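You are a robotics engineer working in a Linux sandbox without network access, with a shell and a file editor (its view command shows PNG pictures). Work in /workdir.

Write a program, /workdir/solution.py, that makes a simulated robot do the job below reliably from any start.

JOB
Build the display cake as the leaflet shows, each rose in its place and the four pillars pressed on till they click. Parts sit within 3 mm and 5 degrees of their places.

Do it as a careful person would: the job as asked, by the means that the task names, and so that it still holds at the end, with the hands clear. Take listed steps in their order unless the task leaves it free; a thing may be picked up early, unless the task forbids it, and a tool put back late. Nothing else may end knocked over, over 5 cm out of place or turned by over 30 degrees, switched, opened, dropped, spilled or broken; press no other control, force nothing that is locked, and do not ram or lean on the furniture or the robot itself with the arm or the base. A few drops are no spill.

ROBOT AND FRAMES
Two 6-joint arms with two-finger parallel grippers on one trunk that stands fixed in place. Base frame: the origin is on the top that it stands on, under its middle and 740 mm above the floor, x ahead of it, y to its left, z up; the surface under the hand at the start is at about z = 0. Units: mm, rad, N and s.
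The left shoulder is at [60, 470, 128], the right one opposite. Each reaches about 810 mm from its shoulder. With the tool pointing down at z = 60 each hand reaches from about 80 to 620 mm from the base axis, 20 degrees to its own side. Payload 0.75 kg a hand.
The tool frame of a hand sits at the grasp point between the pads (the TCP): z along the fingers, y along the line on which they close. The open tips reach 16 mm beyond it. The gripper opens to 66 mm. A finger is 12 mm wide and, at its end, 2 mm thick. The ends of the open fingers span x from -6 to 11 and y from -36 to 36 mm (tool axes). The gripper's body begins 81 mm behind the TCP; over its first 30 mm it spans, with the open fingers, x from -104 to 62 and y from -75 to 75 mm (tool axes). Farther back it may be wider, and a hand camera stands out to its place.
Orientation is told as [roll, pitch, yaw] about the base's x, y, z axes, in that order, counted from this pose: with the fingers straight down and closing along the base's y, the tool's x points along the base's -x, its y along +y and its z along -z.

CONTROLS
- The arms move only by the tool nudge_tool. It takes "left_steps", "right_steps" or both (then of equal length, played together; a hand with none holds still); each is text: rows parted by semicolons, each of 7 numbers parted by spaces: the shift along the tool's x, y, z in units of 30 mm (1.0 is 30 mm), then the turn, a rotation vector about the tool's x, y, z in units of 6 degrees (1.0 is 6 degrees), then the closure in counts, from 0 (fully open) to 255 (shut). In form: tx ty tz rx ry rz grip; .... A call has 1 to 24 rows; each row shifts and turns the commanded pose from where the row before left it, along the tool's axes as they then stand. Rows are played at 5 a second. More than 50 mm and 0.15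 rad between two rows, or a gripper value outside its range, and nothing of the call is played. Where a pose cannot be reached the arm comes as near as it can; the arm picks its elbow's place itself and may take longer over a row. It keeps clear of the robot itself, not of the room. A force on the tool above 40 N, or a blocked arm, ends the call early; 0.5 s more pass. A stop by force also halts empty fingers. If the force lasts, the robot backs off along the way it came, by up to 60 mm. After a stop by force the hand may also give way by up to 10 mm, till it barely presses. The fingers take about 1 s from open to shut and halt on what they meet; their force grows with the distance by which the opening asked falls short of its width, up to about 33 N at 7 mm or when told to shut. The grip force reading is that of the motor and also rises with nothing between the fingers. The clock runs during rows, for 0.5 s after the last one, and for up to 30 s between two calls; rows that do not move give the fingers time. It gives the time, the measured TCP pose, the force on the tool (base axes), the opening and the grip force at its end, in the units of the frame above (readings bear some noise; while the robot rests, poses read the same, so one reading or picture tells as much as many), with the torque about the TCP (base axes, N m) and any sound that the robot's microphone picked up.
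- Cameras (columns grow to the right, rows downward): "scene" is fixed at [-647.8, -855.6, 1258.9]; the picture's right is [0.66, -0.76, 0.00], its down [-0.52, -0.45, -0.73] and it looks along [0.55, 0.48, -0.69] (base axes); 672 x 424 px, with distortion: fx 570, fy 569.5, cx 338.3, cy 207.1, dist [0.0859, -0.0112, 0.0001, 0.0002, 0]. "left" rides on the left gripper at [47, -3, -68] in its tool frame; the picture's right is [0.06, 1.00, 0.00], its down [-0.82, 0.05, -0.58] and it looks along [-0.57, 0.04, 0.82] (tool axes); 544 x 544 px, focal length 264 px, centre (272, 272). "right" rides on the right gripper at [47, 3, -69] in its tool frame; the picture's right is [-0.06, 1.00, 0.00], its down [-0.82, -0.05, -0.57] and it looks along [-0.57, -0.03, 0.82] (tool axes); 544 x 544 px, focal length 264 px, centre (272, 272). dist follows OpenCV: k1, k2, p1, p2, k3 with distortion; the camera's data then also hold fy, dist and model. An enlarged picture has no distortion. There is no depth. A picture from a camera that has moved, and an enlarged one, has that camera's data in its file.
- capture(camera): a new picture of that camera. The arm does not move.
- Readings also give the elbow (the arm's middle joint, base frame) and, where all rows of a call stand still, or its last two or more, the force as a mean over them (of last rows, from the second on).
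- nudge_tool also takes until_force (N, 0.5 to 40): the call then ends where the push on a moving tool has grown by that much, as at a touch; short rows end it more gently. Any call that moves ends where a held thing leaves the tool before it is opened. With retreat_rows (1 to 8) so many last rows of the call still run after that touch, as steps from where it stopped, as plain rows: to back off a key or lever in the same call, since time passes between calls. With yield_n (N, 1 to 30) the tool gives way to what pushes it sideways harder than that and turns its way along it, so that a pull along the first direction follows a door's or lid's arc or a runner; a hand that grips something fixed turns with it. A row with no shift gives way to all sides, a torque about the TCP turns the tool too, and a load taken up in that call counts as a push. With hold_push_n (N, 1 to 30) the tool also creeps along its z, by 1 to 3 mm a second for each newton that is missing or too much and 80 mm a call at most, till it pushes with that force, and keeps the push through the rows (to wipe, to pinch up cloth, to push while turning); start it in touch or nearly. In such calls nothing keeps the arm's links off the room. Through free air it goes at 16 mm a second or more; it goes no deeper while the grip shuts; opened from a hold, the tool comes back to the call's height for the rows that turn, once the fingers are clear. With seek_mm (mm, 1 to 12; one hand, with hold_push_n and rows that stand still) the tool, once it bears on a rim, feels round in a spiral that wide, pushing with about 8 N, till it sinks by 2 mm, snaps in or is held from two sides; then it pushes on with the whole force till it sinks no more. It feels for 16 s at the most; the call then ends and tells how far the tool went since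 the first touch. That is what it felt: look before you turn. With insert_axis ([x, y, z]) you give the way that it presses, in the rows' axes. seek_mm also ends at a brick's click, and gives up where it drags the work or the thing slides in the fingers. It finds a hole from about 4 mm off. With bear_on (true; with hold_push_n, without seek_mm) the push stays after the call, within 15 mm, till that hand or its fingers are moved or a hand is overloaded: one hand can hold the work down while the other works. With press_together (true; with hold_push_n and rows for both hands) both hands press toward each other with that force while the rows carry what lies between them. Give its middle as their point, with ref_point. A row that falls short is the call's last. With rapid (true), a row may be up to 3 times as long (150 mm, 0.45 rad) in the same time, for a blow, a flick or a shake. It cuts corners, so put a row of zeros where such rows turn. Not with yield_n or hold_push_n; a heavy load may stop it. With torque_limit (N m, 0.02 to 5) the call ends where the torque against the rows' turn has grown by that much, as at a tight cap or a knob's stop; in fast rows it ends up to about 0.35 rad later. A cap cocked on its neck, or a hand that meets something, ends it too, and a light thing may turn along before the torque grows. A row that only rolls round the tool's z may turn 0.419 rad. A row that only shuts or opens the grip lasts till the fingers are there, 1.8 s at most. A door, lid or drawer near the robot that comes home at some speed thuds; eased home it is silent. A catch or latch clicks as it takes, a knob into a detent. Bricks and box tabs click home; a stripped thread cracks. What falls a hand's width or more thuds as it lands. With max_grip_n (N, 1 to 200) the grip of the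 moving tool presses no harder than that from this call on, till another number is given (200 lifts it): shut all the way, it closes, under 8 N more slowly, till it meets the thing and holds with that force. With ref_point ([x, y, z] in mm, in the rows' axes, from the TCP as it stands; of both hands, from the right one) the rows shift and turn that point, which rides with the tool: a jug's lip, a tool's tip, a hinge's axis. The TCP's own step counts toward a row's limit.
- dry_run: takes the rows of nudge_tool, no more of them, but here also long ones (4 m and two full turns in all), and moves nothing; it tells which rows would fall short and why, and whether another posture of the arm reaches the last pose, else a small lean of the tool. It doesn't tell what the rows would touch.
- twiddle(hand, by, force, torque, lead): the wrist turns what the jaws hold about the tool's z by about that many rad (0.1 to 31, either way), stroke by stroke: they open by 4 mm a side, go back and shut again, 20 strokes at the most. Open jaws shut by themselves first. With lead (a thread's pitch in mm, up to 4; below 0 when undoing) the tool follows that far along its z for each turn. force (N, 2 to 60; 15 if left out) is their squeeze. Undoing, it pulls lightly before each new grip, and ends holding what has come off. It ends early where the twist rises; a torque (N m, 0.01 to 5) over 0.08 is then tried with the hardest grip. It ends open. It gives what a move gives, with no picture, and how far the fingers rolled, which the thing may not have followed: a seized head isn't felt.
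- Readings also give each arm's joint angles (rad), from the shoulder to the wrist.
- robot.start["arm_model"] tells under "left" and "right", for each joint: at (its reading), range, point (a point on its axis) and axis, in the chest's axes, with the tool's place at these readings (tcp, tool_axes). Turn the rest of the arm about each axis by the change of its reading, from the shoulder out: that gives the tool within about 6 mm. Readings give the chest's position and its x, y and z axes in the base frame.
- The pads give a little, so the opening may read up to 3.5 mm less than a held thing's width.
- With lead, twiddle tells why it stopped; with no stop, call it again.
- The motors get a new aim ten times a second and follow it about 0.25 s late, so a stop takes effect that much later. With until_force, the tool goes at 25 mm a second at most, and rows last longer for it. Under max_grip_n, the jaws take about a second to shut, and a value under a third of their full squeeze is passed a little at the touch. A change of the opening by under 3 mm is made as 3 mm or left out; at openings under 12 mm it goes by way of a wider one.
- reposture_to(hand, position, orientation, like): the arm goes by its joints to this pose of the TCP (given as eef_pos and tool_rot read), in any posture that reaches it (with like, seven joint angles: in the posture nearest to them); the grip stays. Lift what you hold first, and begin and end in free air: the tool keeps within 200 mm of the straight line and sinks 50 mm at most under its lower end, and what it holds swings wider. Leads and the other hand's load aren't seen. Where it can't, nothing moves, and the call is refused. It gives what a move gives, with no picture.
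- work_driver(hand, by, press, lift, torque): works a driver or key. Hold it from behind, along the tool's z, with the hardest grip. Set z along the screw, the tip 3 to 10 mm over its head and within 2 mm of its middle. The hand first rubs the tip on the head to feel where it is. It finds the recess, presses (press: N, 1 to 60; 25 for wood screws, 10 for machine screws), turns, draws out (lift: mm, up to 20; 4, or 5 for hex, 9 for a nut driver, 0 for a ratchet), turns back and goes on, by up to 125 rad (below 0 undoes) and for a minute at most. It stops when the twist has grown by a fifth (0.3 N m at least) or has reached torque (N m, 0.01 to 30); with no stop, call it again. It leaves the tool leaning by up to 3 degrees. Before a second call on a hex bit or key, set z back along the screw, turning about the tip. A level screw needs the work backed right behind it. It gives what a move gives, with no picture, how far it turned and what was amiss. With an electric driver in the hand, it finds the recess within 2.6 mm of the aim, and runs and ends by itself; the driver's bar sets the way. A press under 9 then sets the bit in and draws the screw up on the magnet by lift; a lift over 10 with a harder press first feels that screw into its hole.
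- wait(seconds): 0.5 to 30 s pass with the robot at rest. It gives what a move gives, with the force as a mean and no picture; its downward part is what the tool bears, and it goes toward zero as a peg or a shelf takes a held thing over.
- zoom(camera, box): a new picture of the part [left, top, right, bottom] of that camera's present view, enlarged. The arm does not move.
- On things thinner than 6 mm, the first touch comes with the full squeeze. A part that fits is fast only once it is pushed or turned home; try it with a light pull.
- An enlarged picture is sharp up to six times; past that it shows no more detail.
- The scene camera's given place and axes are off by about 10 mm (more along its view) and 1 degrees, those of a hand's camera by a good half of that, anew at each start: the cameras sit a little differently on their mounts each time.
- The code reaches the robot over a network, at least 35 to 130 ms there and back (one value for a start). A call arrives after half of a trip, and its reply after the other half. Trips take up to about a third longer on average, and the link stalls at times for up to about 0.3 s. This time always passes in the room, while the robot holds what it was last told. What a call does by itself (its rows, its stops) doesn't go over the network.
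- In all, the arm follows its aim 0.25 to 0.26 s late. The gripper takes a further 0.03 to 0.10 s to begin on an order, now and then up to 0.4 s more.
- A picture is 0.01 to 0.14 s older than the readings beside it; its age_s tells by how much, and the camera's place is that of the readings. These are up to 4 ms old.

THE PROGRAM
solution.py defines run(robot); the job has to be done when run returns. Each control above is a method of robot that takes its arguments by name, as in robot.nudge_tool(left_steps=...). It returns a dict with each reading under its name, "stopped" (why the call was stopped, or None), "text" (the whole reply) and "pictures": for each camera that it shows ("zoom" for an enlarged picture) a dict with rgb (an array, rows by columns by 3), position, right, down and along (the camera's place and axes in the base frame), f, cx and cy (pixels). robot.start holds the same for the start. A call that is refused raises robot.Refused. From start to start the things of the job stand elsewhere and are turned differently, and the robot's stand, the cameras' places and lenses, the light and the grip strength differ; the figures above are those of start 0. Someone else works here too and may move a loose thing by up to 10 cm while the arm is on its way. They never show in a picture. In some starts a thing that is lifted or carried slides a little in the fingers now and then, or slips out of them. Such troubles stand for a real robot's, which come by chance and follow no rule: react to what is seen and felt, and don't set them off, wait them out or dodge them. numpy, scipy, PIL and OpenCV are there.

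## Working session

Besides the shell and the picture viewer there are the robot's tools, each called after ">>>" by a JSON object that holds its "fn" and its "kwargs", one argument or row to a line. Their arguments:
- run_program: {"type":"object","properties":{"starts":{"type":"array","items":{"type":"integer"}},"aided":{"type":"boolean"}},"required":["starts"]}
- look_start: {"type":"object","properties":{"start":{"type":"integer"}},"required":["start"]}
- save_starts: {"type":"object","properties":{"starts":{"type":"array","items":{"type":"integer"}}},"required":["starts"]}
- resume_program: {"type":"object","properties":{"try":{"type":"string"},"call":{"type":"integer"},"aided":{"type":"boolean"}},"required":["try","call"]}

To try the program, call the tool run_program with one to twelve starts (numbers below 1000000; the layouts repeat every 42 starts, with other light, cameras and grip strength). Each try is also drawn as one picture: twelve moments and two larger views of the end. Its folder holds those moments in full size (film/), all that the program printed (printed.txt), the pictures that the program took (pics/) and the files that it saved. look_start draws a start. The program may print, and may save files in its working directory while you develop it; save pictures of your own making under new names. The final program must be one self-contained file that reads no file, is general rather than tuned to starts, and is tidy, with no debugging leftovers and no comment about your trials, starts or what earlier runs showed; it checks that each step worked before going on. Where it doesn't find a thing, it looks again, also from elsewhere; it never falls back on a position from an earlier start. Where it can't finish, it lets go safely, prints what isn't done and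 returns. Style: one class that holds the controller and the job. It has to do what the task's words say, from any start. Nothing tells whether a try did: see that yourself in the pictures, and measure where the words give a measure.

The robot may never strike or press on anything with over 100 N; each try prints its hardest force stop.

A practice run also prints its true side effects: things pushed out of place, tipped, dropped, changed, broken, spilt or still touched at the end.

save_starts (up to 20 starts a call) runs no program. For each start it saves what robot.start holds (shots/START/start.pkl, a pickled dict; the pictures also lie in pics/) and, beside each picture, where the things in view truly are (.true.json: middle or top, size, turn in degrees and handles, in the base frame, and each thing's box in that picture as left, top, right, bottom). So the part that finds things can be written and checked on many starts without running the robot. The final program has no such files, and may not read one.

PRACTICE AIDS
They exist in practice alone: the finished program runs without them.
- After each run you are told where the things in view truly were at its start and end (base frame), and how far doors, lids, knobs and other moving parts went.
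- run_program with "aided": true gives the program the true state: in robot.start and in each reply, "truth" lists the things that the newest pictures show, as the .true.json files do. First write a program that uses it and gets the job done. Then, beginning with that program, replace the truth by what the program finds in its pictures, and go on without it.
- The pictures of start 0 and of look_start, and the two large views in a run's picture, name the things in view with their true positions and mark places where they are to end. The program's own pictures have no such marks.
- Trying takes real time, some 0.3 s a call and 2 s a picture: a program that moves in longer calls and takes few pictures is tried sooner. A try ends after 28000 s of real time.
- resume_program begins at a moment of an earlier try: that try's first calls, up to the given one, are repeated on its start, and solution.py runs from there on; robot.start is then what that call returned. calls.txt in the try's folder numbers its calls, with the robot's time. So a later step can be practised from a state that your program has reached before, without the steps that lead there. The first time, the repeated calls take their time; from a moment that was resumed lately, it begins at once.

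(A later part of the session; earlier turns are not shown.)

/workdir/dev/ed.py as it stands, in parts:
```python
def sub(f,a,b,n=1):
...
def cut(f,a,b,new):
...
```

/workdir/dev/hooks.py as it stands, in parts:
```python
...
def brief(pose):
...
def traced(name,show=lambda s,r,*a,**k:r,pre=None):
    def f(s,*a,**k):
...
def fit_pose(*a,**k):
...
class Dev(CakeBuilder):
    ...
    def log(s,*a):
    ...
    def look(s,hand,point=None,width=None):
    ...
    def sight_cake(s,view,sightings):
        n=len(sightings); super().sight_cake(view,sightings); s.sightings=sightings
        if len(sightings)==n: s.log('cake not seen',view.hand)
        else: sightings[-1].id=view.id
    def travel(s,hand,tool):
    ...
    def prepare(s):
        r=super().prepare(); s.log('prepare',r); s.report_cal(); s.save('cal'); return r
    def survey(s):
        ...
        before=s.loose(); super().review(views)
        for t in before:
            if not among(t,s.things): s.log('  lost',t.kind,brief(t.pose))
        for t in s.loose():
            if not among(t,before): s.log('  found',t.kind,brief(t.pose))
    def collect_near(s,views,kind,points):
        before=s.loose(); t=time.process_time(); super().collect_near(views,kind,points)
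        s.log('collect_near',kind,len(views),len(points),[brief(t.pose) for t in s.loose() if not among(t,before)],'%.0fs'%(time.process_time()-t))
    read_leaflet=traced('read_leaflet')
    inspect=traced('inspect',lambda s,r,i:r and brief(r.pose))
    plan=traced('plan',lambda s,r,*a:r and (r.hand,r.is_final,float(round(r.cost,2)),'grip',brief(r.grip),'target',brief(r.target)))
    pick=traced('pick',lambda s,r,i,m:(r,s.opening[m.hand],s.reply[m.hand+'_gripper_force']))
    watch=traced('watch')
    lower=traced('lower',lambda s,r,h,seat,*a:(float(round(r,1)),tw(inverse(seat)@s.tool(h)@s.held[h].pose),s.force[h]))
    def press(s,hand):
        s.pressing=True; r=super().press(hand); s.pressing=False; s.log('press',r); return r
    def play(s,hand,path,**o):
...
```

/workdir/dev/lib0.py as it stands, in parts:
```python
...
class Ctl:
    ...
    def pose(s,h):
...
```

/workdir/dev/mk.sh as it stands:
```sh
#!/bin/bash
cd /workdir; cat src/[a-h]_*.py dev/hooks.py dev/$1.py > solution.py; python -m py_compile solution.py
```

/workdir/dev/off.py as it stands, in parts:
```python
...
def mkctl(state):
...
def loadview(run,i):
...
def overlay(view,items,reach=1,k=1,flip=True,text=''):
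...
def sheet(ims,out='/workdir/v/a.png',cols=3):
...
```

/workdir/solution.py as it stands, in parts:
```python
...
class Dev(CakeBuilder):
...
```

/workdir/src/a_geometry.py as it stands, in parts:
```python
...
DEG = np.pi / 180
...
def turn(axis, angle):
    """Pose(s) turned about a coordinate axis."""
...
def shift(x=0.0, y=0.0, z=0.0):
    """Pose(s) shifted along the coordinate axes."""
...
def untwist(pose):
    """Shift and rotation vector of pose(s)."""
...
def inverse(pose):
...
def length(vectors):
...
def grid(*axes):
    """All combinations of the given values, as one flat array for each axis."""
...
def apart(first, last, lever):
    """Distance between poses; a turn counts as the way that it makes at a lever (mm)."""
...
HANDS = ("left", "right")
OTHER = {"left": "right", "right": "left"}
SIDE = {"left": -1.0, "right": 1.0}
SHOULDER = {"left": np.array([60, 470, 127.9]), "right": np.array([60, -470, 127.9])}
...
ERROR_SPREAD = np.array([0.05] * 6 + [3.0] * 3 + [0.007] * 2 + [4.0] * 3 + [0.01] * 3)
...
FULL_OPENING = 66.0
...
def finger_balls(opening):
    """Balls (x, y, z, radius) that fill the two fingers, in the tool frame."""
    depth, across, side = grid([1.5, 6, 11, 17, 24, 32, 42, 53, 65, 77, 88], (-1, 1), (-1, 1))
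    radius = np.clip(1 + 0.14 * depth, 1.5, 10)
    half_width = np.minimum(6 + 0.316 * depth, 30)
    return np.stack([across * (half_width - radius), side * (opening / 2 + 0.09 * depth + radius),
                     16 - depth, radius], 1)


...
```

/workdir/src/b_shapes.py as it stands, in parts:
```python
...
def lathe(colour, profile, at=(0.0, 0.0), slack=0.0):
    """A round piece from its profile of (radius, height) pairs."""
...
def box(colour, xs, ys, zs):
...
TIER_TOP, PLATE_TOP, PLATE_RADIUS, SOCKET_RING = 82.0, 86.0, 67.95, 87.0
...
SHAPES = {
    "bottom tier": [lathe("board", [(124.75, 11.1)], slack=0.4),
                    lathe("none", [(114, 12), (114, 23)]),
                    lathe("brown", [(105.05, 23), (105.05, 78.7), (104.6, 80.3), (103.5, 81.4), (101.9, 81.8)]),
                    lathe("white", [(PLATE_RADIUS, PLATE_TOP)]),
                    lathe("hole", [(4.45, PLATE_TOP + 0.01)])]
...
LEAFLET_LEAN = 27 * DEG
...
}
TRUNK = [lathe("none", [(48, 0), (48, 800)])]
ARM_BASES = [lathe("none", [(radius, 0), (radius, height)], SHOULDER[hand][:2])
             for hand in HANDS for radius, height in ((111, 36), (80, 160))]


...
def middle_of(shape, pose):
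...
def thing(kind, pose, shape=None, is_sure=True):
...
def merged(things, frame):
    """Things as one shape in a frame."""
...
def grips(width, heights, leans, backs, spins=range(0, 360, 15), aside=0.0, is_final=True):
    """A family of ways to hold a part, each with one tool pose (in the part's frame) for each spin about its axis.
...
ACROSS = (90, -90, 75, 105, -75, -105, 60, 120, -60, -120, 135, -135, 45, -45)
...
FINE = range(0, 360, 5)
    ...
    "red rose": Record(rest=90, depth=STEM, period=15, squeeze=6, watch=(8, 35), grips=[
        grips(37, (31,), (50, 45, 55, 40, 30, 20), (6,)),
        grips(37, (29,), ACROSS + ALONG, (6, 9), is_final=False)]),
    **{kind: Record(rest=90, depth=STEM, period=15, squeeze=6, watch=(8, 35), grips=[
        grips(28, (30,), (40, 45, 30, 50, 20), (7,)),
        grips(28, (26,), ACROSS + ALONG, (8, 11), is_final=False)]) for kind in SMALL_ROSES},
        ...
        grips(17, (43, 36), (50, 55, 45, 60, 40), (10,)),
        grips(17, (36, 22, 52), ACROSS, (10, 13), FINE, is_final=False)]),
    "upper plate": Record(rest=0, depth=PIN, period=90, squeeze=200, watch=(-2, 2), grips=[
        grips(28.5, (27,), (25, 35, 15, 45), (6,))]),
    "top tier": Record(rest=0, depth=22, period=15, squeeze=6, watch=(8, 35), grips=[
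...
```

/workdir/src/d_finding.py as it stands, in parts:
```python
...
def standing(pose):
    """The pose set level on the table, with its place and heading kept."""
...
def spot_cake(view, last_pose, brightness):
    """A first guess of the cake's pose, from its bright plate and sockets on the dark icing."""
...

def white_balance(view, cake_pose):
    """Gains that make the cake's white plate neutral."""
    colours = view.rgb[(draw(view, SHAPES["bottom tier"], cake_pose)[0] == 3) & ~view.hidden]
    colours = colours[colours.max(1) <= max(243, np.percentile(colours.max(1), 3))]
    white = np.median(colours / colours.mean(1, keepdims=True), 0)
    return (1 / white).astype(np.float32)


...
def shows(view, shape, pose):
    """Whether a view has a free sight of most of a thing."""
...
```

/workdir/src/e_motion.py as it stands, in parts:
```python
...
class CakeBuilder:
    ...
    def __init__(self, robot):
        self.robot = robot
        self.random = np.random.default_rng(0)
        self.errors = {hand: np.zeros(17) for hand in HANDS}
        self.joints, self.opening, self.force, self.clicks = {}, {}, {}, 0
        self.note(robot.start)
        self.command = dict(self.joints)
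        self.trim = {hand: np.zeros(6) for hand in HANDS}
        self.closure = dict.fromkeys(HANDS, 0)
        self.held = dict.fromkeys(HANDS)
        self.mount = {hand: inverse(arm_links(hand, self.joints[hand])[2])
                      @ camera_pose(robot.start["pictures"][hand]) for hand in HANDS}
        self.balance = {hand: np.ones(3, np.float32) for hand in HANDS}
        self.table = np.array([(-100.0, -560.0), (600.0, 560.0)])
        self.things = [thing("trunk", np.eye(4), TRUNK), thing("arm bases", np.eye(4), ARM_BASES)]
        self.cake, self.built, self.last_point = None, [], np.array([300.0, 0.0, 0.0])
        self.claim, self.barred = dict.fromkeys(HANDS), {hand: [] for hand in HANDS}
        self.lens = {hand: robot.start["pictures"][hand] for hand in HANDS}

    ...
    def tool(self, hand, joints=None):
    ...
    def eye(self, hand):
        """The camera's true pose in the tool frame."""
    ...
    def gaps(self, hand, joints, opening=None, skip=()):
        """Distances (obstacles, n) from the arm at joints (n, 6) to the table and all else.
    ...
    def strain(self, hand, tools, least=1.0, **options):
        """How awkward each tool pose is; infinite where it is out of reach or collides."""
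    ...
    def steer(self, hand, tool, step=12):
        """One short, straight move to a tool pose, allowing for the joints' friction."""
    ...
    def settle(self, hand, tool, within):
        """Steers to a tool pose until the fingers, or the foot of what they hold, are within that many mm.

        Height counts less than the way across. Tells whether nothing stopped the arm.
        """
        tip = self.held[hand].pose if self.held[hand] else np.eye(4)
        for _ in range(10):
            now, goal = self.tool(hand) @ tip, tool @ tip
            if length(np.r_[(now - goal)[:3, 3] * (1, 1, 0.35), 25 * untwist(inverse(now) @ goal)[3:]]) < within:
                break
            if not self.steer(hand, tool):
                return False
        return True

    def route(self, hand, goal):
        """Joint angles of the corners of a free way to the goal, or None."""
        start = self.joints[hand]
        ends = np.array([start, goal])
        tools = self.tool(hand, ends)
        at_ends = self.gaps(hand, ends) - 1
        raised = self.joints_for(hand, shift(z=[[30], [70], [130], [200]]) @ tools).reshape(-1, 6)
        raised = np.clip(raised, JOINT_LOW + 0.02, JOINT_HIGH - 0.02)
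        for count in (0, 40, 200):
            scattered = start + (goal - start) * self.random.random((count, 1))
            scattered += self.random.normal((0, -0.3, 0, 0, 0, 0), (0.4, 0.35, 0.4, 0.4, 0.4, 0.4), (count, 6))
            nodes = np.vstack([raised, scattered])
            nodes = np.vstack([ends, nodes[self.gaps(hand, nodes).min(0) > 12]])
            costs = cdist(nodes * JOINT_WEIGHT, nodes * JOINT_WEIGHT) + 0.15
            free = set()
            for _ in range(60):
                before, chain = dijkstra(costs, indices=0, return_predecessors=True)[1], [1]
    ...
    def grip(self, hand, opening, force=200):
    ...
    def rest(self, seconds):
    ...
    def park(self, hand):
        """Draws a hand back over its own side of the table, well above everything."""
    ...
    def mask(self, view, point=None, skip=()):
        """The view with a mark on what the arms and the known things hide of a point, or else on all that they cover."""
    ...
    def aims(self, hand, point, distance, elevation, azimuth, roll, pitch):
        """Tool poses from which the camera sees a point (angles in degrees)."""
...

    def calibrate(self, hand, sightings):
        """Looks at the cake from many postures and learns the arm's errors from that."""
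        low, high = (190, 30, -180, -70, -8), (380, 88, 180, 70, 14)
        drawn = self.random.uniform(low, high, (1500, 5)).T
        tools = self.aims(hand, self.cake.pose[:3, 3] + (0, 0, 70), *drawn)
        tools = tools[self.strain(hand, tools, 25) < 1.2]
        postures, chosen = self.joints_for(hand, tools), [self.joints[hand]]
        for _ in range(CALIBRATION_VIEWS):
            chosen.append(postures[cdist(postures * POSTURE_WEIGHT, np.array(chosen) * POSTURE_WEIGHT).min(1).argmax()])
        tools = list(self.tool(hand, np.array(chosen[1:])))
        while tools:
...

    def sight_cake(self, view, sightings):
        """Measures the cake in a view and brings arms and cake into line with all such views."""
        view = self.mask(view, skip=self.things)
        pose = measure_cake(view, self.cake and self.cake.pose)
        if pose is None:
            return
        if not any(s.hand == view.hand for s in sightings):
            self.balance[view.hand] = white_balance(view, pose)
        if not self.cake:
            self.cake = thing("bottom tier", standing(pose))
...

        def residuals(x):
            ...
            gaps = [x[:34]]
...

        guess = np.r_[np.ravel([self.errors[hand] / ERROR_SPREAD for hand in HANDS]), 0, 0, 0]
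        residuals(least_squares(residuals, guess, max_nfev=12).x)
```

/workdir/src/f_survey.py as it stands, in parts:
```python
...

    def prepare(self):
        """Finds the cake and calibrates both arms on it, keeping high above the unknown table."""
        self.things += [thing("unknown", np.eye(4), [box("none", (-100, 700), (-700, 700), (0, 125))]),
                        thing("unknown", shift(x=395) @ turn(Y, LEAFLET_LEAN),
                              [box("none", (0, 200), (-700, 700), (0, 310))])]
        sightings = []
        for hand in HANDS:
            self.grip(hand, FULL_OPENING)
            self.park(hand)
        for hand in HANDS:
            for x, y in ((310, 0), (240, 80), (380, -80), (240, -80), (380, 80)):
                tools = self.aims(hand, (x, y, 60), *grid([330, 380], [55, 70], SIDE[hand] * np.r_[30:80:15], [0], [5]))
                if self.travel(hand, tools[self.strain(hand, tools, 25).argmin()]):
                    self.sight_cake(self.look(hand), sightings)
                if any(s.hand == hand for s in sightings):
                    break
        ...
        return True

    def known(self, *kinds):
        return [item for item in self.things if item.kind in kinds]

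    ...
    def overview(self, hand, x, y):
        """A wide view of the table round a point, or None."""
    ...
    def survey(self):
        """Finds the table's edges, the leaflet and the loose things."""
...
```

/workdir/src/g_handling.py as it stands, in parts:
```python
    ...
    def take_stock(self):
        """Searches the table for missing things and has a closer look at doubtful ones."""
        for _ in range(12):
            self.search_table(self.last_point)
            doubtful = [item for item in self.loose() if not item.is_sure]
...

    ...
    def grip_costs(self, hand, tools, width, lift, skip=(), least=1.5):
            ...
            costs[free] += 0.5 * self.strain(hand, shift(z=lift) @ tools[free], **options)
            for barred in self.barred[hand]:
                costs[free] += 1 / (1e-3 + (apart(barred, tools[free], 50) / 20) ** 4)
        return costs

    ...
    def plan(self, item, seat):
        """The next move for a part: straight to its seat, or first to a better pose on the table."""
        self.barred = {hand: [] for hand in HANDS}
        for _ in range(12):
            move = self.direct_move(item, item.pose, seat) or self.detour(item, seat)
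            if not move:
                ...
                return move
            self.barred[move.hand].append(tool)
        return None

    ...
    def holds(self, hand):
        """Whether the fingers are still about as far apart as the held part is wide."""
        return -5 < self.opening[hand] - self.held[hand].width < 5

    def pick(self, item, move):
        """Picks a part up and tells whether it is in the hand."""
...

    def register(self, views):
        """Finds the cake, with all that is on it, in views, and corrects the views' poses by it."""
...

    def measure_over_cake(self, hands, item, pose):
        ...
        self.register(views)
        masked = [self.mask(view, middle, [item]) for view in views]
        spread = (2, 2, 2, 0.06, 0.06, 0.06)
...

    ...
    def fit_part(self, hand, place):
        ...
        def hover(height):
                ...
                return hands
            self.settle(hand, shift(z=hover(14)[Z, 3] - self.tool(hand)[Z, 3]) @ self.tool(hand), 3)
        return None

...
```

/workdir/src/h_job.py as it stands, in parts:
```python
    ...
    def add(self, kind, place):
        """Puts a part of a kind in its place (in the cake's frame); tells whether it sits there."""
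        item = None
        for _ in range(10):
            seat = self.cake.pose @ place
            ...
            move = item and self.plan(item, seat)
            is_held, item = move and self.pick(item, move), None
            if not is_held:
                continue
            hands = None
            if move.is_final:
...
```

```bash
cd /workdir; for s in 18 7 8; do grep -B5 -A4 "inspect None" runs/022_start$s/log.txt | cut -c1-150; echo; done; grep -cE "inspect None" runs/01[5-9]*/log.txt runs/02[01]*/log.txt
```

```text
[719 950 v154]   found top tier [501.9 143.1  -0.2] tilt 0.6 az 91 head 3.3
[719 950 v154] inspect [501.9 143.1  -0.2] tilt 0.6 az 91 head 3.3 
[721 952 v154] plan ('left', True, 0.56, 'grip', '[-23.6 -19.5  52.1] tilt 145.0 az -45 head 135.0', 'target', '[353.6 -53.6 165. ] tilt 0.0 az -97 he
[726 958 v155] pick (False, 56.5, 0.0) 
[733 969 v157]   found top tier [545.   57.9  -0.1] tilt 0.3 az 0 head -3.5
[733 969 v157] inspect None 
[739 980 v159]   found top tier [545.1  57.1  -0.5] tilt 0.6 az 79 head -4.2
[739 980 v159] inspect [545.1  57.1  -0.5] tilt 0.6 az 79 head -4.2 
[741 981 v159] plan ('left', True, 0.55, 'grip', '[12.8 27.8 52.1] tilt 145.0 az -30 head 150.0', 'target', '[353.6 -53.6 165. ] tilt 0.0 az 5 head -3
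[755 997 v160] pick (True, 39.5, 5.5) 

[781 1049 v173] over cake q=0.74 at [-0.7  0.   0.8] lean [ 0.3 -0. ] head -1.2 surprise [ 0.1  0.  -0.5  0.1  0.  -0.5] cake moved [-0.  -0.   0.1]
[781 1049 v173] add upper plate True
[781 1049 v173] SAVED step10
[781 1049 v173] ===== top tier
[789 1065 v175]   found top tier [433.9 293.8   0.5] tilt 0.1 az -81 head -1.9
[789 1065 v175] inspect None 
[795 1072 v177]   found top tier [433.8 293.7   0.3] tilt 0.1 az 86 head 1.6
[795 1072 v177] inspect [433.8 293.7   0.3] tilt 0.1 az 86 head 1.6 
[797 1073 v177] plan ('left', True, 0.24, 'grip', '[-16.4 -25.8  52.8] tilt 165.0 az -30 head 150.0', 'target', '[322.5 -10.  165. ] tilt 0.0 az -84 h
[808 1086 v178] pick (True, 35.2, 6.1) 

[924 1254 v192] over cake q=0.87 at [ 0.6 -1.1  0.4] lean [-0.   0.1] head -15.2 surprise [-0.8  0.  -0.8  0.3  0.8  0.1] cake moved [-0.   0.4  0.1]
[924 1254 v192] add top tier True
[924 1254 v192] SAVED step11
[924 1254 v192] ===== topper
[932 1269 v194]   found topper [284.9 466.6  -0.5] tilt 1.0 az 125 head 37.7
[932 1269 v194] inspect None 
[938 1278 v196]   found topper [285.2 466.2   1.4] tilt 0.1 az -122 head 36.3
[938 1278 v196] inspect [285.2 466.2   1.4] tilt 0.1 az -122 head 36.3 
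[940 1281 v196] plan ('left', True, 0.52, 'grip', '[-0.  -4.2 49.2] tilt 135.0 az 90 head -90.0', 'target', '[292.9 -57.4 202. ] tilt 0.0 az 89 head -
[954 1297 v197] pick (True, 11.3, 13.2) 

runs/015_start0/log.txt:0
runs/016_start0/log.txt:0
runs/017_start0/log.txt:1
runs/017_start2/log.txt:1
runs/018_start0/log.txt:0
runs/019_start0/log.txt:0
runs/019_start2/log.txt:0
runs/020_start0/log.txt:0
runs/020_start1/log.txt:0
runs/020_start13/log.txt:0
runs/020_start3/log.txt:2
runs/020_start5/log.txt:0
runs/021_start1/log.txt:0
```

```bash
cd /workdir; cp -r src src_bak_0410; cat dev/ed.py; cat > /tmp/e1.py <<'EOF'
exec(open('/workdir/dev/ed.py').read())
sub('a_geometry','''    half_width = np.minimum(6 + 0.316 * depth, 30)
''','''    half_width = np.clip(6 + 0.316 * depth, 11 * across, 30)
''')
sub('b_shapes','grips(37, (31,), (50, 45, 55, 40, 30, 20), (6,)),','grips(37, (35,), (50, 45, 55, 40, 30, 20), (7,)),')
sub('b_shapes','grips(28, (30,), (40, 45, 30, 50, 20), (7,)),','grips(28, (32,), (40, 45, 30, 50, 20), (9,)),')
sub('b_shapes','''        grips(17, (36, 22, 52), ACROSS, (10, 13), FINE, is_final=False)]),''','''        grips(17, (36, 52), ACROSS, (10, 13), FINE, is_final=False),
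        grips(23, (22,), ACROSS, (10, 13), FINE, is_final=False)]),''')
sub('b_shapes','grips(28.5, (27,), (25, 35, 15, 45), (6,))','grips(28.5, (28,), (25, 35, 15, 45), (7,))')
sub('e_motion','for count in (0, 40, 200):','for count in (0, 40, 200, 200, 200, 200):')
sub('e_motion','''        tip = self.held[hand].pose if self.held[hand] else np.eye(4)
        for _ in range(10):
            now, goal = self.tool(hand) @ tip, tool @ tip
            if length(np.r_[(now - goal)[:3, 3] * (1, 1, 0.35), 25 * untwist(inverse(now) @ goal)[3:]]) < within:
                break
            if not self.steer(hand, tool):
                return False
        return True
''','''        def is_there():
            now, goal = self.tool(hand) @ tip, tool @ tip
            return length(np.r_[(now - goal)[:3, 3] * (1, 1, 0.35), 25 * untwist(inverse(now) @ goal)[3:]]) < within

        tip = self.held[hand].pose if self.held[hand] else np.eye(4)
        for _ in range(10):
            if is_there() and self.is_moving and within <= 1:
                self.rest(0.7)
            if is_there():
                break
            if not self.steer(hand, tool):
                return False
        return True
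''')
sub('e_motion','np.array([300.0, 0.0, 0.0])','np.array([140.0, 0.0, 0.0])')
sub('g_handling','''            for barred in self.barred[hand]:
                costs[free] += 1 / (1e-3 + (apart(barred, tools[free], 50) / 20) ** 4)
''','''            for tool, penalty in self.barred[hand]:
                costs[free] += 1 / (1 / penalty + (apart(tool, tools[free], 50) / 20) ** 4)
''')
sub('g_handling','''        self.barred = {hand: [] for hand in HANDS}
        for _ in range(12):
            move =''','''        for _ in range(12):
            move =''')
sub('g_handling','self.barred[move.hand].append(tool)','self.barred[move.hand].append((tool, 1000))')
sub('g_handling','return -5 < self.opening[hand] - self.held[hand].width < 5','return -5 < self.opening[hand] - self.held[hand].width < 7')
sub('h_job','''        item = None
        for _ in range(10):''','''        item, self.barred = None, {hand: [] for hand in HANDS}
        for _ in range(12):''')
sub('h_job','''            is_held, item = move and self.pick(item, move), None
            if not is_held:
                continue
''','''            if move:
                self.barred[move.hand].append((item.pose @ move.grip, 2))
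            is_held, item = move and self.pick(item, move), None
            if not is_held:
                continue
''')
EOF
python3 /tmp/e1.py
```

```text
def sub(f,a,b,n=1):
    f='/workdir/'+f; s=open(f).read(); assert s.count(a)>=1,(f,a); open(f,'w').write(s.replace(a,b) if n==0 else s.replace(a,b,n))
def cut(f,a,b,new):
    f='/workdir/'+f; s=open(f).read(); i=s.index(a); j=s.index(b,i) if b else len(s); open(f,'w').write(s[:i]+new+s[j:])Traceback (most recent call last):
  File "/tmp/e1.py", line 2, in <module>
    sub('a_geometry','''    half_width = np.minimum(6 + 0.316 * depth, 30)
    ~~~^^^^^^^^^^^^^^^^^^^^^^^^^^^^^^^^^^^^^^^^^^^^^^^^^^^^^^^^^^^^^^^^^^^
    ''','''    half_width = np.clip(6 + 0.316 * depth, 11 * across, 30)
    ^^^^^^^^^^^^^^^^^^^^^^^^^^^^^^^^^^^^^^^^^^^^^^^^^^^^^^^^^^^^^^^^^^^
    ''')
    ^^^^
  File "<string>", line 2, in sub
FileNotFoundError: [Errno 2] No such file or directory: '/workdir/a_geometry'
```

```bash
cd /workdir; python3 - <<'EOF'
import re
s=open('/tmp/e1.py').read()
s=re.sub(r"sub\('([a-h]_\w+)'",r"sub('src/\1.py'",s)
s=s[:s.index("sub('src/h_job.py','''            is_held")]
s+='''
sub('src/h_job.py',"""            is_held, item = move and self.pick(item, move), None
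            if not is_held:
                continue
            hands = None
""","""            is_held = move and self.pick(item, move)
            if move and not is_held:
                self.barred[move.hand].append((item.pose @ move.grip, 2))
            item = hands = None
            if not is_held:
                continue
""")
'''
exec(s)
EOF
sed -n 1,40p src/h_job.py
cat > dev/t45.py <<'EOF'
exec(open('/workdir/dev/off.py').read())
import re
rng=np.random.default_rng(0); good=[]; bad=[]
for run in ('022_start0','022_start7','022_start15','022_start19'):
    for l in open('/workdir/runs/%s/log.txt'%run):
        m=re.match(r'\[\d+ \d+ v(\d+)\] over cake',l)
        if m and rng.random()<0.5:
            vi=int(m.group(1)); c,v2=loadview(run,vi-1); _,v1=loadview(run,vi-2)
            def q(views,d):
                old=[t.pose for t in c.built]
                for t in c.built: t.pose=d@t.pose
                shape=merged(c.built,c.cake.pose)
                masked=[c.mask(view,c.cake.pose[:3,3]+(0,0,PLATE_TOP),c.built) for view in views]
                r=fit_pose(masked,shape,c.cake.pose,(2,2,0.01,1e-4,1e-4,0.015),(3,2,1))[1]
                for t,p in zip(c.built,old): t.pose=p
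                return r
            a=rng.uniform(0,6.28); r=rng.uniform(15,80); d=shift(r*np.cos(a),r*np.sin(a))
            good.append((len(c.built),q([v1,v2],np.eye(4)),q([v1],np.eye(4)))); bad.append((r,q([v1,v2],d),q([v1],d)))
good=np.array(good); bad=np.array(bad)
for n in range(1,13):
    m=good[:,0]==n
    if m.any(): print(n,m.sum(),good[m,1].min().round(2),good[m,2].min().round(2),bad[m,1].max().round(2),bad[m,2].max().round(2))
EOF
python3 dev/t45.py
```

```text
    # --- the job

    def add(self, kind, place):
        """Puts a part of a kind in its place (in the cake's frame); tells whether it sits there."""
        item, self.barred = None, {hand: [] for hand in HANDS}
        for _ in range(12):
            seat = self.cake.pose @ place
            item = item or self.locate(kind, seat)
            move = item and self.plan(item, seat)
            is_held = move and self.pick(item, move)
            if move and not is_held:
                self.barred[move.hand].append((item.pose @ move.grip, 2))
            item = hands = None
            if not is_held:
                continue
            if move.is_final:
                hands = self.fit_part(move.hand, place)
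            else:
                self.put_down(move.hand, move.target)
            if not hands:
                self.give_up(move.hand)
                continue
            item = self.let_go(move.hand)
            item.pose, quality = self.measure_over_cake(hands, item, item.pose)
            if kind == "pillar" or (quality > 0.45 and self.sits(item.pose, place, kind)):
                self.built.append(item)
                return True
            if quality <= 0.45:
                self.forget([item])
                item, self.last_point = None, seat[:3, 3]
        return False

    def over(self, height):
        """A place over the part that was fitted last, at a height of the cake."""
        return shift(*(inverse(self.cake.pose) @ self.built[-1].pose)[:2, 3], height)

    def steps(self, order):
        """The leaflet's steps: which part goes where, in the cake's frame."""
        yield "red rose", shift(z=PLATE_TOP - STEM)
1 9 0.79 0.81 0.1 0.15
2 5 0.8 0.84 0.14 0.17
3 8 0.81 0.78 0.33 0.2
4 10 0.81 0.77 0.26 0.26
5 6 0.68 0.55 0.21 0.12
6 6 0.83 0.85 0.14 0.14
7 7 0.8 0.8 0.21 0.15
8 4 0.81 0.86 0.22 0.2
9 10 0.81 0.0 0.17 0.37
10 9 0.72 0.92 0.24 0.2
11 9 0.81 0.9 0.15 0.07
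```

```bash
cd /workdir; grep -E "cake not seen|^\[[0-9]+ [0-9]+ v[0-9]+\] cake " runs/022_start*/log.txt | cut -c10-100; cat > dev/t46.py <<'EOF'
exec(open('/workdir/dev/off.py').read())
ims=[]
for run,i in (('022_start0',0),('022_start4',0),('022_start4',1),('022_start4',2),('022_start6',0),('022_start6',1)):
    c,v=loadview(run,i); v=c.mask(v,skip=c.things)
    gs=[spot_cake(v,None,b) for b in (55,100,150,200)]
    fits=[fit_pose([v], SHAPES["bottom tier"], g, (30, 30, 30, 0.1, 0.1, 0.1), (9, 6, 4, 2, 1, 1)) if g is not None else (None,-1) for g in gs]
    print(run,i,[round(f[1],2) for f in fits]); best=max(fits,key=lambda f:f[1])
    ims.append(overlay(v,[(SHAPES['bottom tier'],best[0])] if best[1]>=0 else [],k=0.9,text=run+' %d'%i))
sheet(ims)
EOF
python3 dev/t46.py
```

```text
start0/log.txt:[7 11 v1] cake not seen left
start0/log.txt:[80 159 v23] cake [300.9   4.2   0. ] tilt 0.0 az 0 head 0.4
start10/log.txt:[7 11 v1] cake not seen left
start10/log.txt:[84 161 v23] cake [353.3 -48.5   0. ] tilt 0.0 az 0 head 0.1
start15/log.txt:[7 11 v1] cake not seen left
start15/log.txt:[10 14 v2] cake not seen left
start15/log.txt:[49 88 v14] cake not seen right
start15/log.txt:[83 151 v25] cake [246.9  50.4   0. ] tilt 0.0 az 0 head 0.2
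start16/log.txt:[75 146 v22] cake [350.8 -49.    0. ] tilt 0.0 az 0 head 0.3
start18/log.txt:[26 49 v7] cake not seen left
start18/log.txt:[79 161 v22] cake [355.6 -50.6   0. ] tilt 0.0 az 0 head 0.0
start19/log.txt:[45 87 v13] cake not seen right
start19/log.txt:[75 141 v22] cake [353.9 -50.1   0. ] tilt 0.0 az 0 head -0.1
start2/log.txt:[74 139 v22] cake [350.6  47.    0. ] tilt 0.0 az 0 head -0.9
start4/log.txt:[7 11 v1] cake not seen left
start4/log.txt:[10 15 v2] cake not seen left
start4/log.txt:[81 158 v24] cake [321.1 -44.9   0. ] tilt 0.0 az 0 head 1.1
start6/log.txt:[7 11 v1] cake not seen left
start6/log.txt:[10 15 v2] cake not seen left
start6/log.txt:[26 43 v7] cake not seen left
start6/log.txt:[81 150 v24] cake [251.3 -49.9   0. ] tilt 0.0 az 0 head -0.2
start7/log.txt:[7 10 v1] cake not seen left
start7/log.txt:[80 156 v23] cake [325.6  -1.2   0. ] tilt 0.0 az 0 head 3.0
start8/log.txt:[56 108 v16] cake not seen right
start8/log.txt:[77 155 v22] cake [294.7 -49.6   0. ] tilt 0.0 az 0 head 0.1
start9/log.txt:[75 156 v22] cake [374.4 -70.2   0. ] tilt 0.0 az 0 head -2.8
022_start0 0 [-1, -1, -1, -1]
022_start4 0 [-1, -1, -1, -1]
022_start4 1 [-1, -1, -1, -1]
022_start4 2 [np.float64(0.9), np.float64(0.9), np.float64(0.9), -1]
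022_start6 0 [-1, -1, -1, -1]
022_start6 1 [-1, -1, -1, -1]
```

View /workdir/v/a.png

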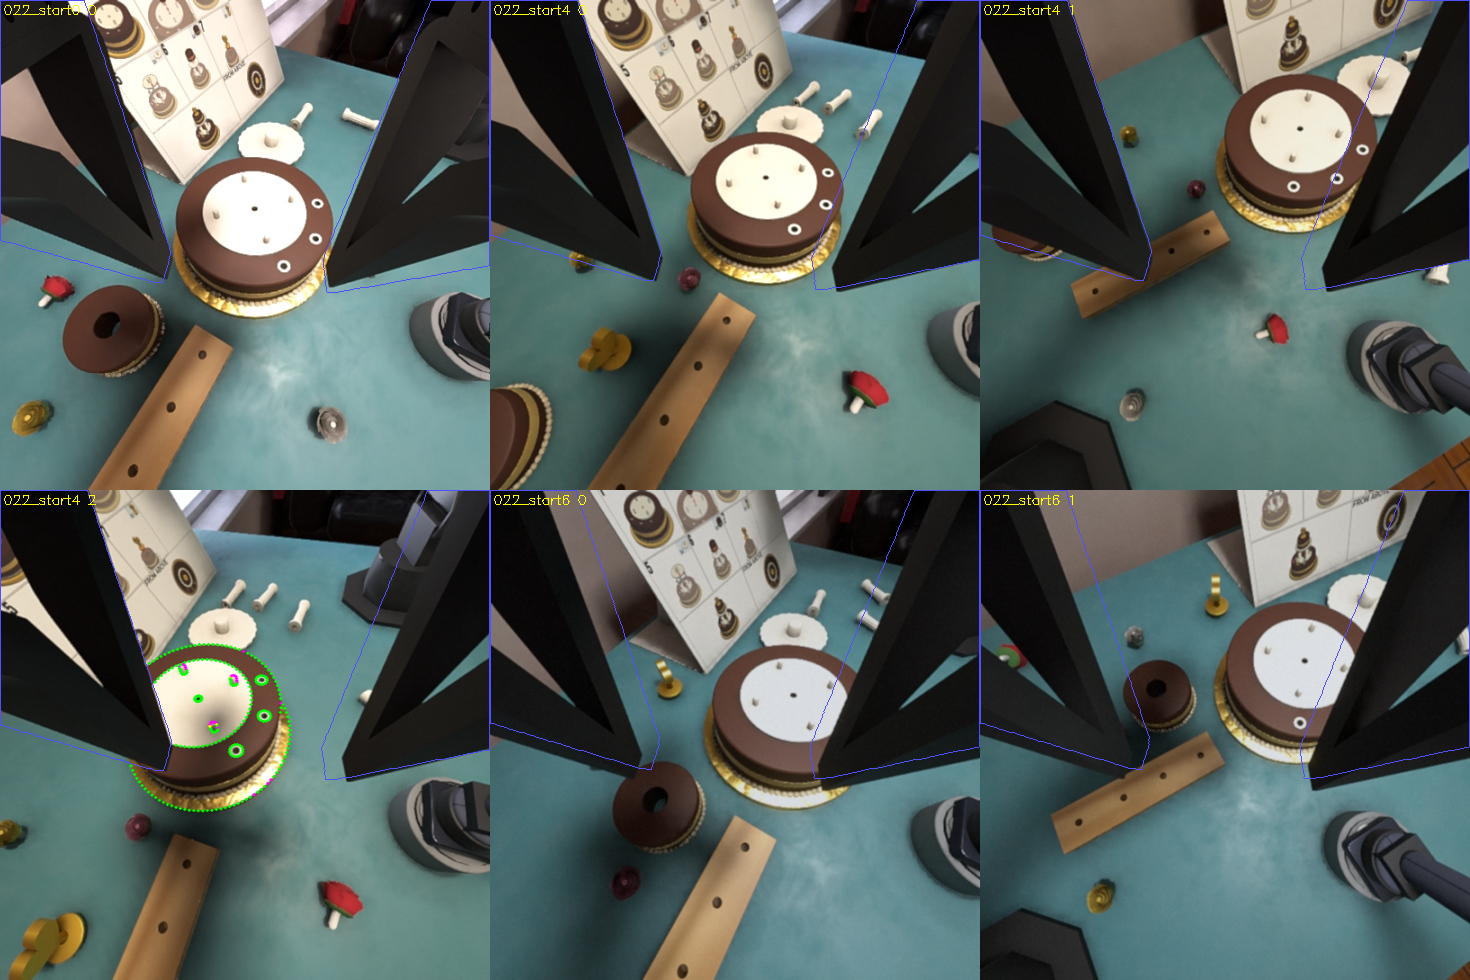

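```bash
cd /workdir; cat > /tmp/e2.py <<'EOF'
exec(open('/workdir/dev/ed.py').read())
sub('src/d_finding.py','''def white_balance(''','''def trace_cake(views, shape, pose):
    """The cake's pose after it was moved from a pose by up to a hand's width, and the fit's quality."""
    def best(pieces, guesses, spread, reaches):
        return max((fit_pose(views, pieces, guess, spread, reaches) for guess in guesses), key=lambda fit: fit[1])

    steps = np.arange(-105, 106, 30)
    pose, _ = best(shape[:4], shift(*grid(steps, steps)) @ pose, (30, 30, 0.01, 1e-4, 1e-4, 1e-4), (25, 12, 6, 3))
    return best(shape, pose @ turn(Z, np.arange(0, 360, 6) * DEG), (2, 2, 0.01, 1e-4, 1e-4, 0.06), (5, 3, 2))


def white_balance(''')
sub('src/e_motion.py','''        at_ends = self.gaps(hand, ends) - 1
''','''        at_ends = self.gaps(hand, ends) - 1
        if at_ends[:, 1].min() < -1.5:
            return None
''')
sub('src/e_motion.py','''        self.things = [thing("trunk", np.eye(4), TRUNK), thing("arm bases", np.eye(4), ARM_BASES)]
        self.cake, self.built, self.last_point = None, [], np.array([140.0, 0.0, 0.0])
''','''        self.things = [thing("fixtures", np.eye(4), FIXTURES), thing("unknown", np.eye(4), UNKNOWN_TABLE),
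                       thing("unknown", shift(x=395) @ turn(Y, LEAFLET_LEAN), UNKNOWN_LEAFLET)]
        self.cake, self.misfit, self.built, self.last_point = None, 0.0, [], np.array([140.0, 0.0, 0.0])
''')
sub('src/b_shapes.py','''TRUNK = [lathe("none", [(48, 0), (48, 800)])]
ARM_BASES = [lathe("none", [(radius, 0), (radius, height)], SHOULDER[hand][:2])
             for hand in HANDS for radius, height in ((111, 36), (80, 160))]
''','''# The trunk and the arms' bases, and the room that is kept clear until the table has been seen.
FIXTURES = [lathe("none", [(48, 0), (48, 800)])] + [lathe("none", [(radius, 0), (radius, height)], SHOULDER[hand][:2])
                                                    for hand in HANDS for radius, height in ((111, 36), (80, 160))]
UNKNOWN_TABLE = [box("none", (-100, 700), (-700, 700), (0, 125))]
UNKNOWN_LEAFLET = [box("none", (0, 200), (-700, 700), (0, 310))]
''')
sub('src/e_motion.py','''    def calibrate(self, hand, sightings):
''','''    def find_cake(self, hand, sightings):
        """Looks at the middle of the table, and ever farther from it, until a view shows the cake."""
        for spread in range(0, 120, 10):
            point = np.r_[self.random.normal(self.cake.pose[:2, 3] if self.cake else (310, 0), spread), 60]
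            tools = self.aims(hand, point, *grid([330, 380], [55, 70], SIDE[hand] * np.r_[30:80:15], [0], [16]))
            costs = self.strain(hand, tools, 25)
            if (np.isfinite(costs.min()) and self.travel(hand, tools[costs.argmin()])
                    and self.sight_cake(self.look(hand), sightings)):
                return True
        return False

    def calibrate(self, hand, sightings):
''')
sub('src/e_motion.py','''        """Measures the cake in a view and brings arms and cake into line with all such views."""''',
'''        """Measures the cake in a view, if it is seen, and brings arms and cake into line with all such views."""''')
sub('src/e_motion.py','''        if pose is None:
            return
        if not any(s.hand == view.hand for s in sightings):
            self.balance[view.hand] = white_balance(view, pose)
''','''        if pose is None:
            return False
        if not any(s.hand == view.hand for s in sightings):
            self.balance[view.hand] = self.balance[view.hand] * white_balance(view, pose)
''')
sub('src/e_motion.py','''        residuals(least_squares(residuals, guess, max_nfev=12).x)
''','''        self.misfit = np.sum(residuals(least_squares(residuals, guess, max_nfev=12).x) ** 2)
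        return True
''')
cut('src/f_survey.py','    def prepare(self):','    def known(','''    def prepare(self):
        """Calibrates both arms on the cake; begins anew if the views disagree, as when it is moved meanwhile."""
        for hand in HANDS:
            self.grip(hand, FULL_OPENING)
        for limit in (300, 600, np.inf):
            self.cake, self.errors, sightings = None, {hand: np.zeros(17) for hand in HANDS}, []
            if (all(self.park(OTHER[hand]) and self.find_cake(hand, sightings) and self.calibrate(hand, sightings)
                    for hand in HANDS) and self.park("right") and self.find_cake("left", sightings)
                    and self.misfit < limit):
                self.things.append(self.cake)
                self.built.append(self.cake)
                return True
        return False

''')
cut('src/g_handling.py','    def register(self, views):','        masked = [self.mask(view, middle, [item]) for view in views]','''    def move_cake(self, pose):
        moved = standing(pose) @ inverse(self.cake.pose)
        for item in self.built:
            item.pose = moved @ item.pose

    def follow_cake(self):
        """Draws the hands back and finds the cake again, since someone has moved it."""
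        views = []
        for hand in HANDS:
            self.park(hand)
        for hand in HANDS:
            views.append(self.overview(hand, *self.cake.pose[:2, 3]))
            self.park(hand)
        views = [self.mask(view, skip=self.things) for view in views if view]
        if views:
            pose, quality = trace_cake(views, merged(self.built, self.cake.pose), self.cake.pose)
            if quality > 0.5:
                self.move_cake(pose)

    def register(self, views):
        """Finds the cake, with all that is on it, in views and corrects their poses by it; tells if it is there."""
        shape = merged(self.built, self.cake.pose)
        masked = [self.mask(view, self.cake.pose[:3, 3] + (0, 0, PLATE_TOP), self.built) for view in views]
        pose, quality = fit_pose(masked, shape, self.cake.pose, (2, 2, 0.01, 1e-4, 1e-4, 0.015), (3, 2, 1))
        if quality < 0.4:
            return False
        self.move_cake(pose)
        for view, clear in zip(views, masked):
            seen, _ = fit_pose([clear], shape, self.cake.pose, (0.6, 0.6, 0.6, 0.003, 0.003, 0.003), (1.5, 1, 0.6))
            view.pose = self.cake.pose @ inverse(seen) @ view.pose
        return True

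    def measure_over_cake(self, hands, item, pose):
        """A part's pose over the cake as the hands' cameras see it, and the fit's quality."""
        middle = middle_of(item.shape, pose)
        aim = (middle + np.r_[pose[:2, 3], PLATE_TOP]) / 2
        views = [self.look(hand, aim, 150 + middle[Z] - PLATE_TOP) for hand in hands]
        if not self.register(views):
            self.follow_cake()
            return pose, 0.0
''')
sub('src/g_handling.py','''            self.settle(hand, shift(z=hover(14)[Z, 3] - self.tool(hand)[Z, 3]) @ self.tool(hand), 3)
''','''            self.settle(hand, shift(z=max(hover(14)[Z, 3] - self.tool(hand)[Z, 3], 0)) @ self.tool(hand), 3)
''')
sub('dev/hooks.py','''n=len(sightings); super().sight_cake(view,sightings); s.sightings=sightings
        if len(sightings)==n: s.log('cake not seen',view.hand)
        else: sightings[-1].id=view.id''','''r=super().sight_cake(view,sightings); s.sightings=sightings
        if not r: s.log('cake not seen',view.hand)
        else: sightings[-1].id=view.id
        return r''')
sub('dev/hooks.py',"s.log('prepare',r)","s.log('prepare',r,'misfit',s.misfit)")
sub('dev/hooks.py',"    read_leaflet=traced('read_leaflet')","    read_leaflet=traced('read_leaflet'); follow_cake=traced('follow_cake',lambda s,r:brief(s.cake.pose),lambda s:brief(s.cake.pose))")
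EOF
python3 /tmp/e2.py; cat > dev/t47.py <<'EOF'
exec(open('/workdir/dev/off.py').read())
for run in sorted(glob.glob('/workdir/runs/022_*')):
    st,_=pickle.load(open(run+'/cal.pkl','rb')); c=mkctl(st); top=shift(z=PLATE_TOP); tot=sum(np.sum((c.errors[h]/ERROR_SPREAD)**2) for h in HANDS); pr=tot
    for s in c.sightings:
        off=untwist(inverse(c.cake.pose@top)@c.tool(s.hand,s.joints)@c.eye(s.hand)@s.cake@top)/(0.25, 0.25, 0.3, 0.002, 0.002, 0.0015)
        tot+=np.sum((off/(1+off**2/9)**.25)**2)
    print(run[-7:],round(pr),round(tot),len(c.sightings))
rng=np.random.default_rng(1)
for run in ('022_start0','022_start7','022_start15'):
    st,_=pickle.load(open('/workdir/runs/'+run+'/survey.pkl','rb')); c=mkctl(st); n=st['nv']; vs=[]
    for i in range(n-8,n):
        _,v=loadview(run,i); v=c.mask(v,skip=c.things)
        if shows(v,c.cake.shape,c.cake.pose): vs.append(v)
    for k in range(2):
        a=rng.uniform(0,6.28); r=rng.uniform(40,100); g=shift(r*np.cos(a),r*np.sin(a))@c.cake.pose@turn(Z,rng.uniform(-1,1))
        t=time.time(); p,q=trace_cake(vs[:2],c.cake.shape,g); print(run,len(vs),q,untwist(inverse(c.cake.pose)@p)*[1,1,1,57,57,57],time.time()-t)
EOF
python3 dev/t47.py
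```

```text
_start0 15 62 22
start10 25 121 22
start15 7 40 22
start16 13 43 22
start18 10 111 21
start19 15 48 21
_start2 17 42 22
_start4 10 105 22
_start6 13 43 21
_start7 15 46 22
_start8 16 49 21
_start9 29 223 22
022_start0 2 0.8442307692307692 [-0.18 -0.36 -0.    0.   -0.    0.01] 4.4465179443359375
022_start0 2 0.8464491362763915 [-0.18 -0.36 -0.    0.   -0.    0.01] 4.4715869426727295
022_start7 2 0.8574423480083857 [-0.12 -0.13  0.    0.   -0.    0.08] 4.0723817348480225
022_start7 2 0.8574423480083857 [-0.12 -0.11  0.    0.   -0.    0.11] 4.1238672733306885
022_start15 1 0.8537549407114624 [-0.45 -1.03  0.   -0.   -0.   -0.12] 2.1865711212158203
022_start15 1 0.8537549407114624 [-0.45 -1.03  0.   -0.    0.   -0.13] 2.189796209335327
```

```bash
cd /workdir; cat > dev/x10.py <<'EOF'
PATIENCE=40; TOUGH=True
CHANCE=0.55
_pick=Dev.pick; _play=Dev.play; _add=Dev.add
def add(s,kind,place):
    s.armed=s.rng.random()<CHANCE; return _add(s,kind,place)
def pick(s,item,move):
    r=_pick(s,item,move)
    s.drop_in=int(s.rng.uniform(1,36)) if r and s.armed else None
    return r
def play(s,hand,path,**o):
    n=getattr(s,'drop_in',None)
    if n is None or not s.held[hand]: return _play(s,hand,path,**o)
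    if len(path)<n:
        s.drop_in-=len(path); return _play(s,hand,path,**o)
    s.drop_in=None; s.armed=False
    if not _play(s,hand,path[:n],**o): return False
    s.log('INJECTED DROP',s.held[hand].kind,brief(s.tool(hand)@s.held[hand].pose),'from cake',length((s.tool(hand)-s.cake.pose)[:2,3]))
    s.closure[hand]=int(np.clip(255*(1-(s.opening[hand]+14)/66),0,255)); _play(s,hand,np.array([s.command[hand]]*2))
    s.closure[hand]=255; _play(s,hand,np.array([s.command[hand]]*2))
    s.command[hand],s.trim[hand]=s.joints[hand],np.zeros(6)
    return False
Dev.add=add; Dev.pick=pick; Dev.play=play
def experiment(c):
    c.rng=np.random.default_rng(int(abs(c.reply['left_eef_pos'][0]*10)))
    c.run()
EOF
cat dev/mk.sh; dev/mk.sh x10; python3 -c "import ast;ast.parse(open('/workdir/solution.py').read())"
```

```text
#!/bin/bash
cd /workdir; cat src/[a-h]_*.py dev/hooks.py dev/$1.py > solution.py; python -m py_compile solution.py
```

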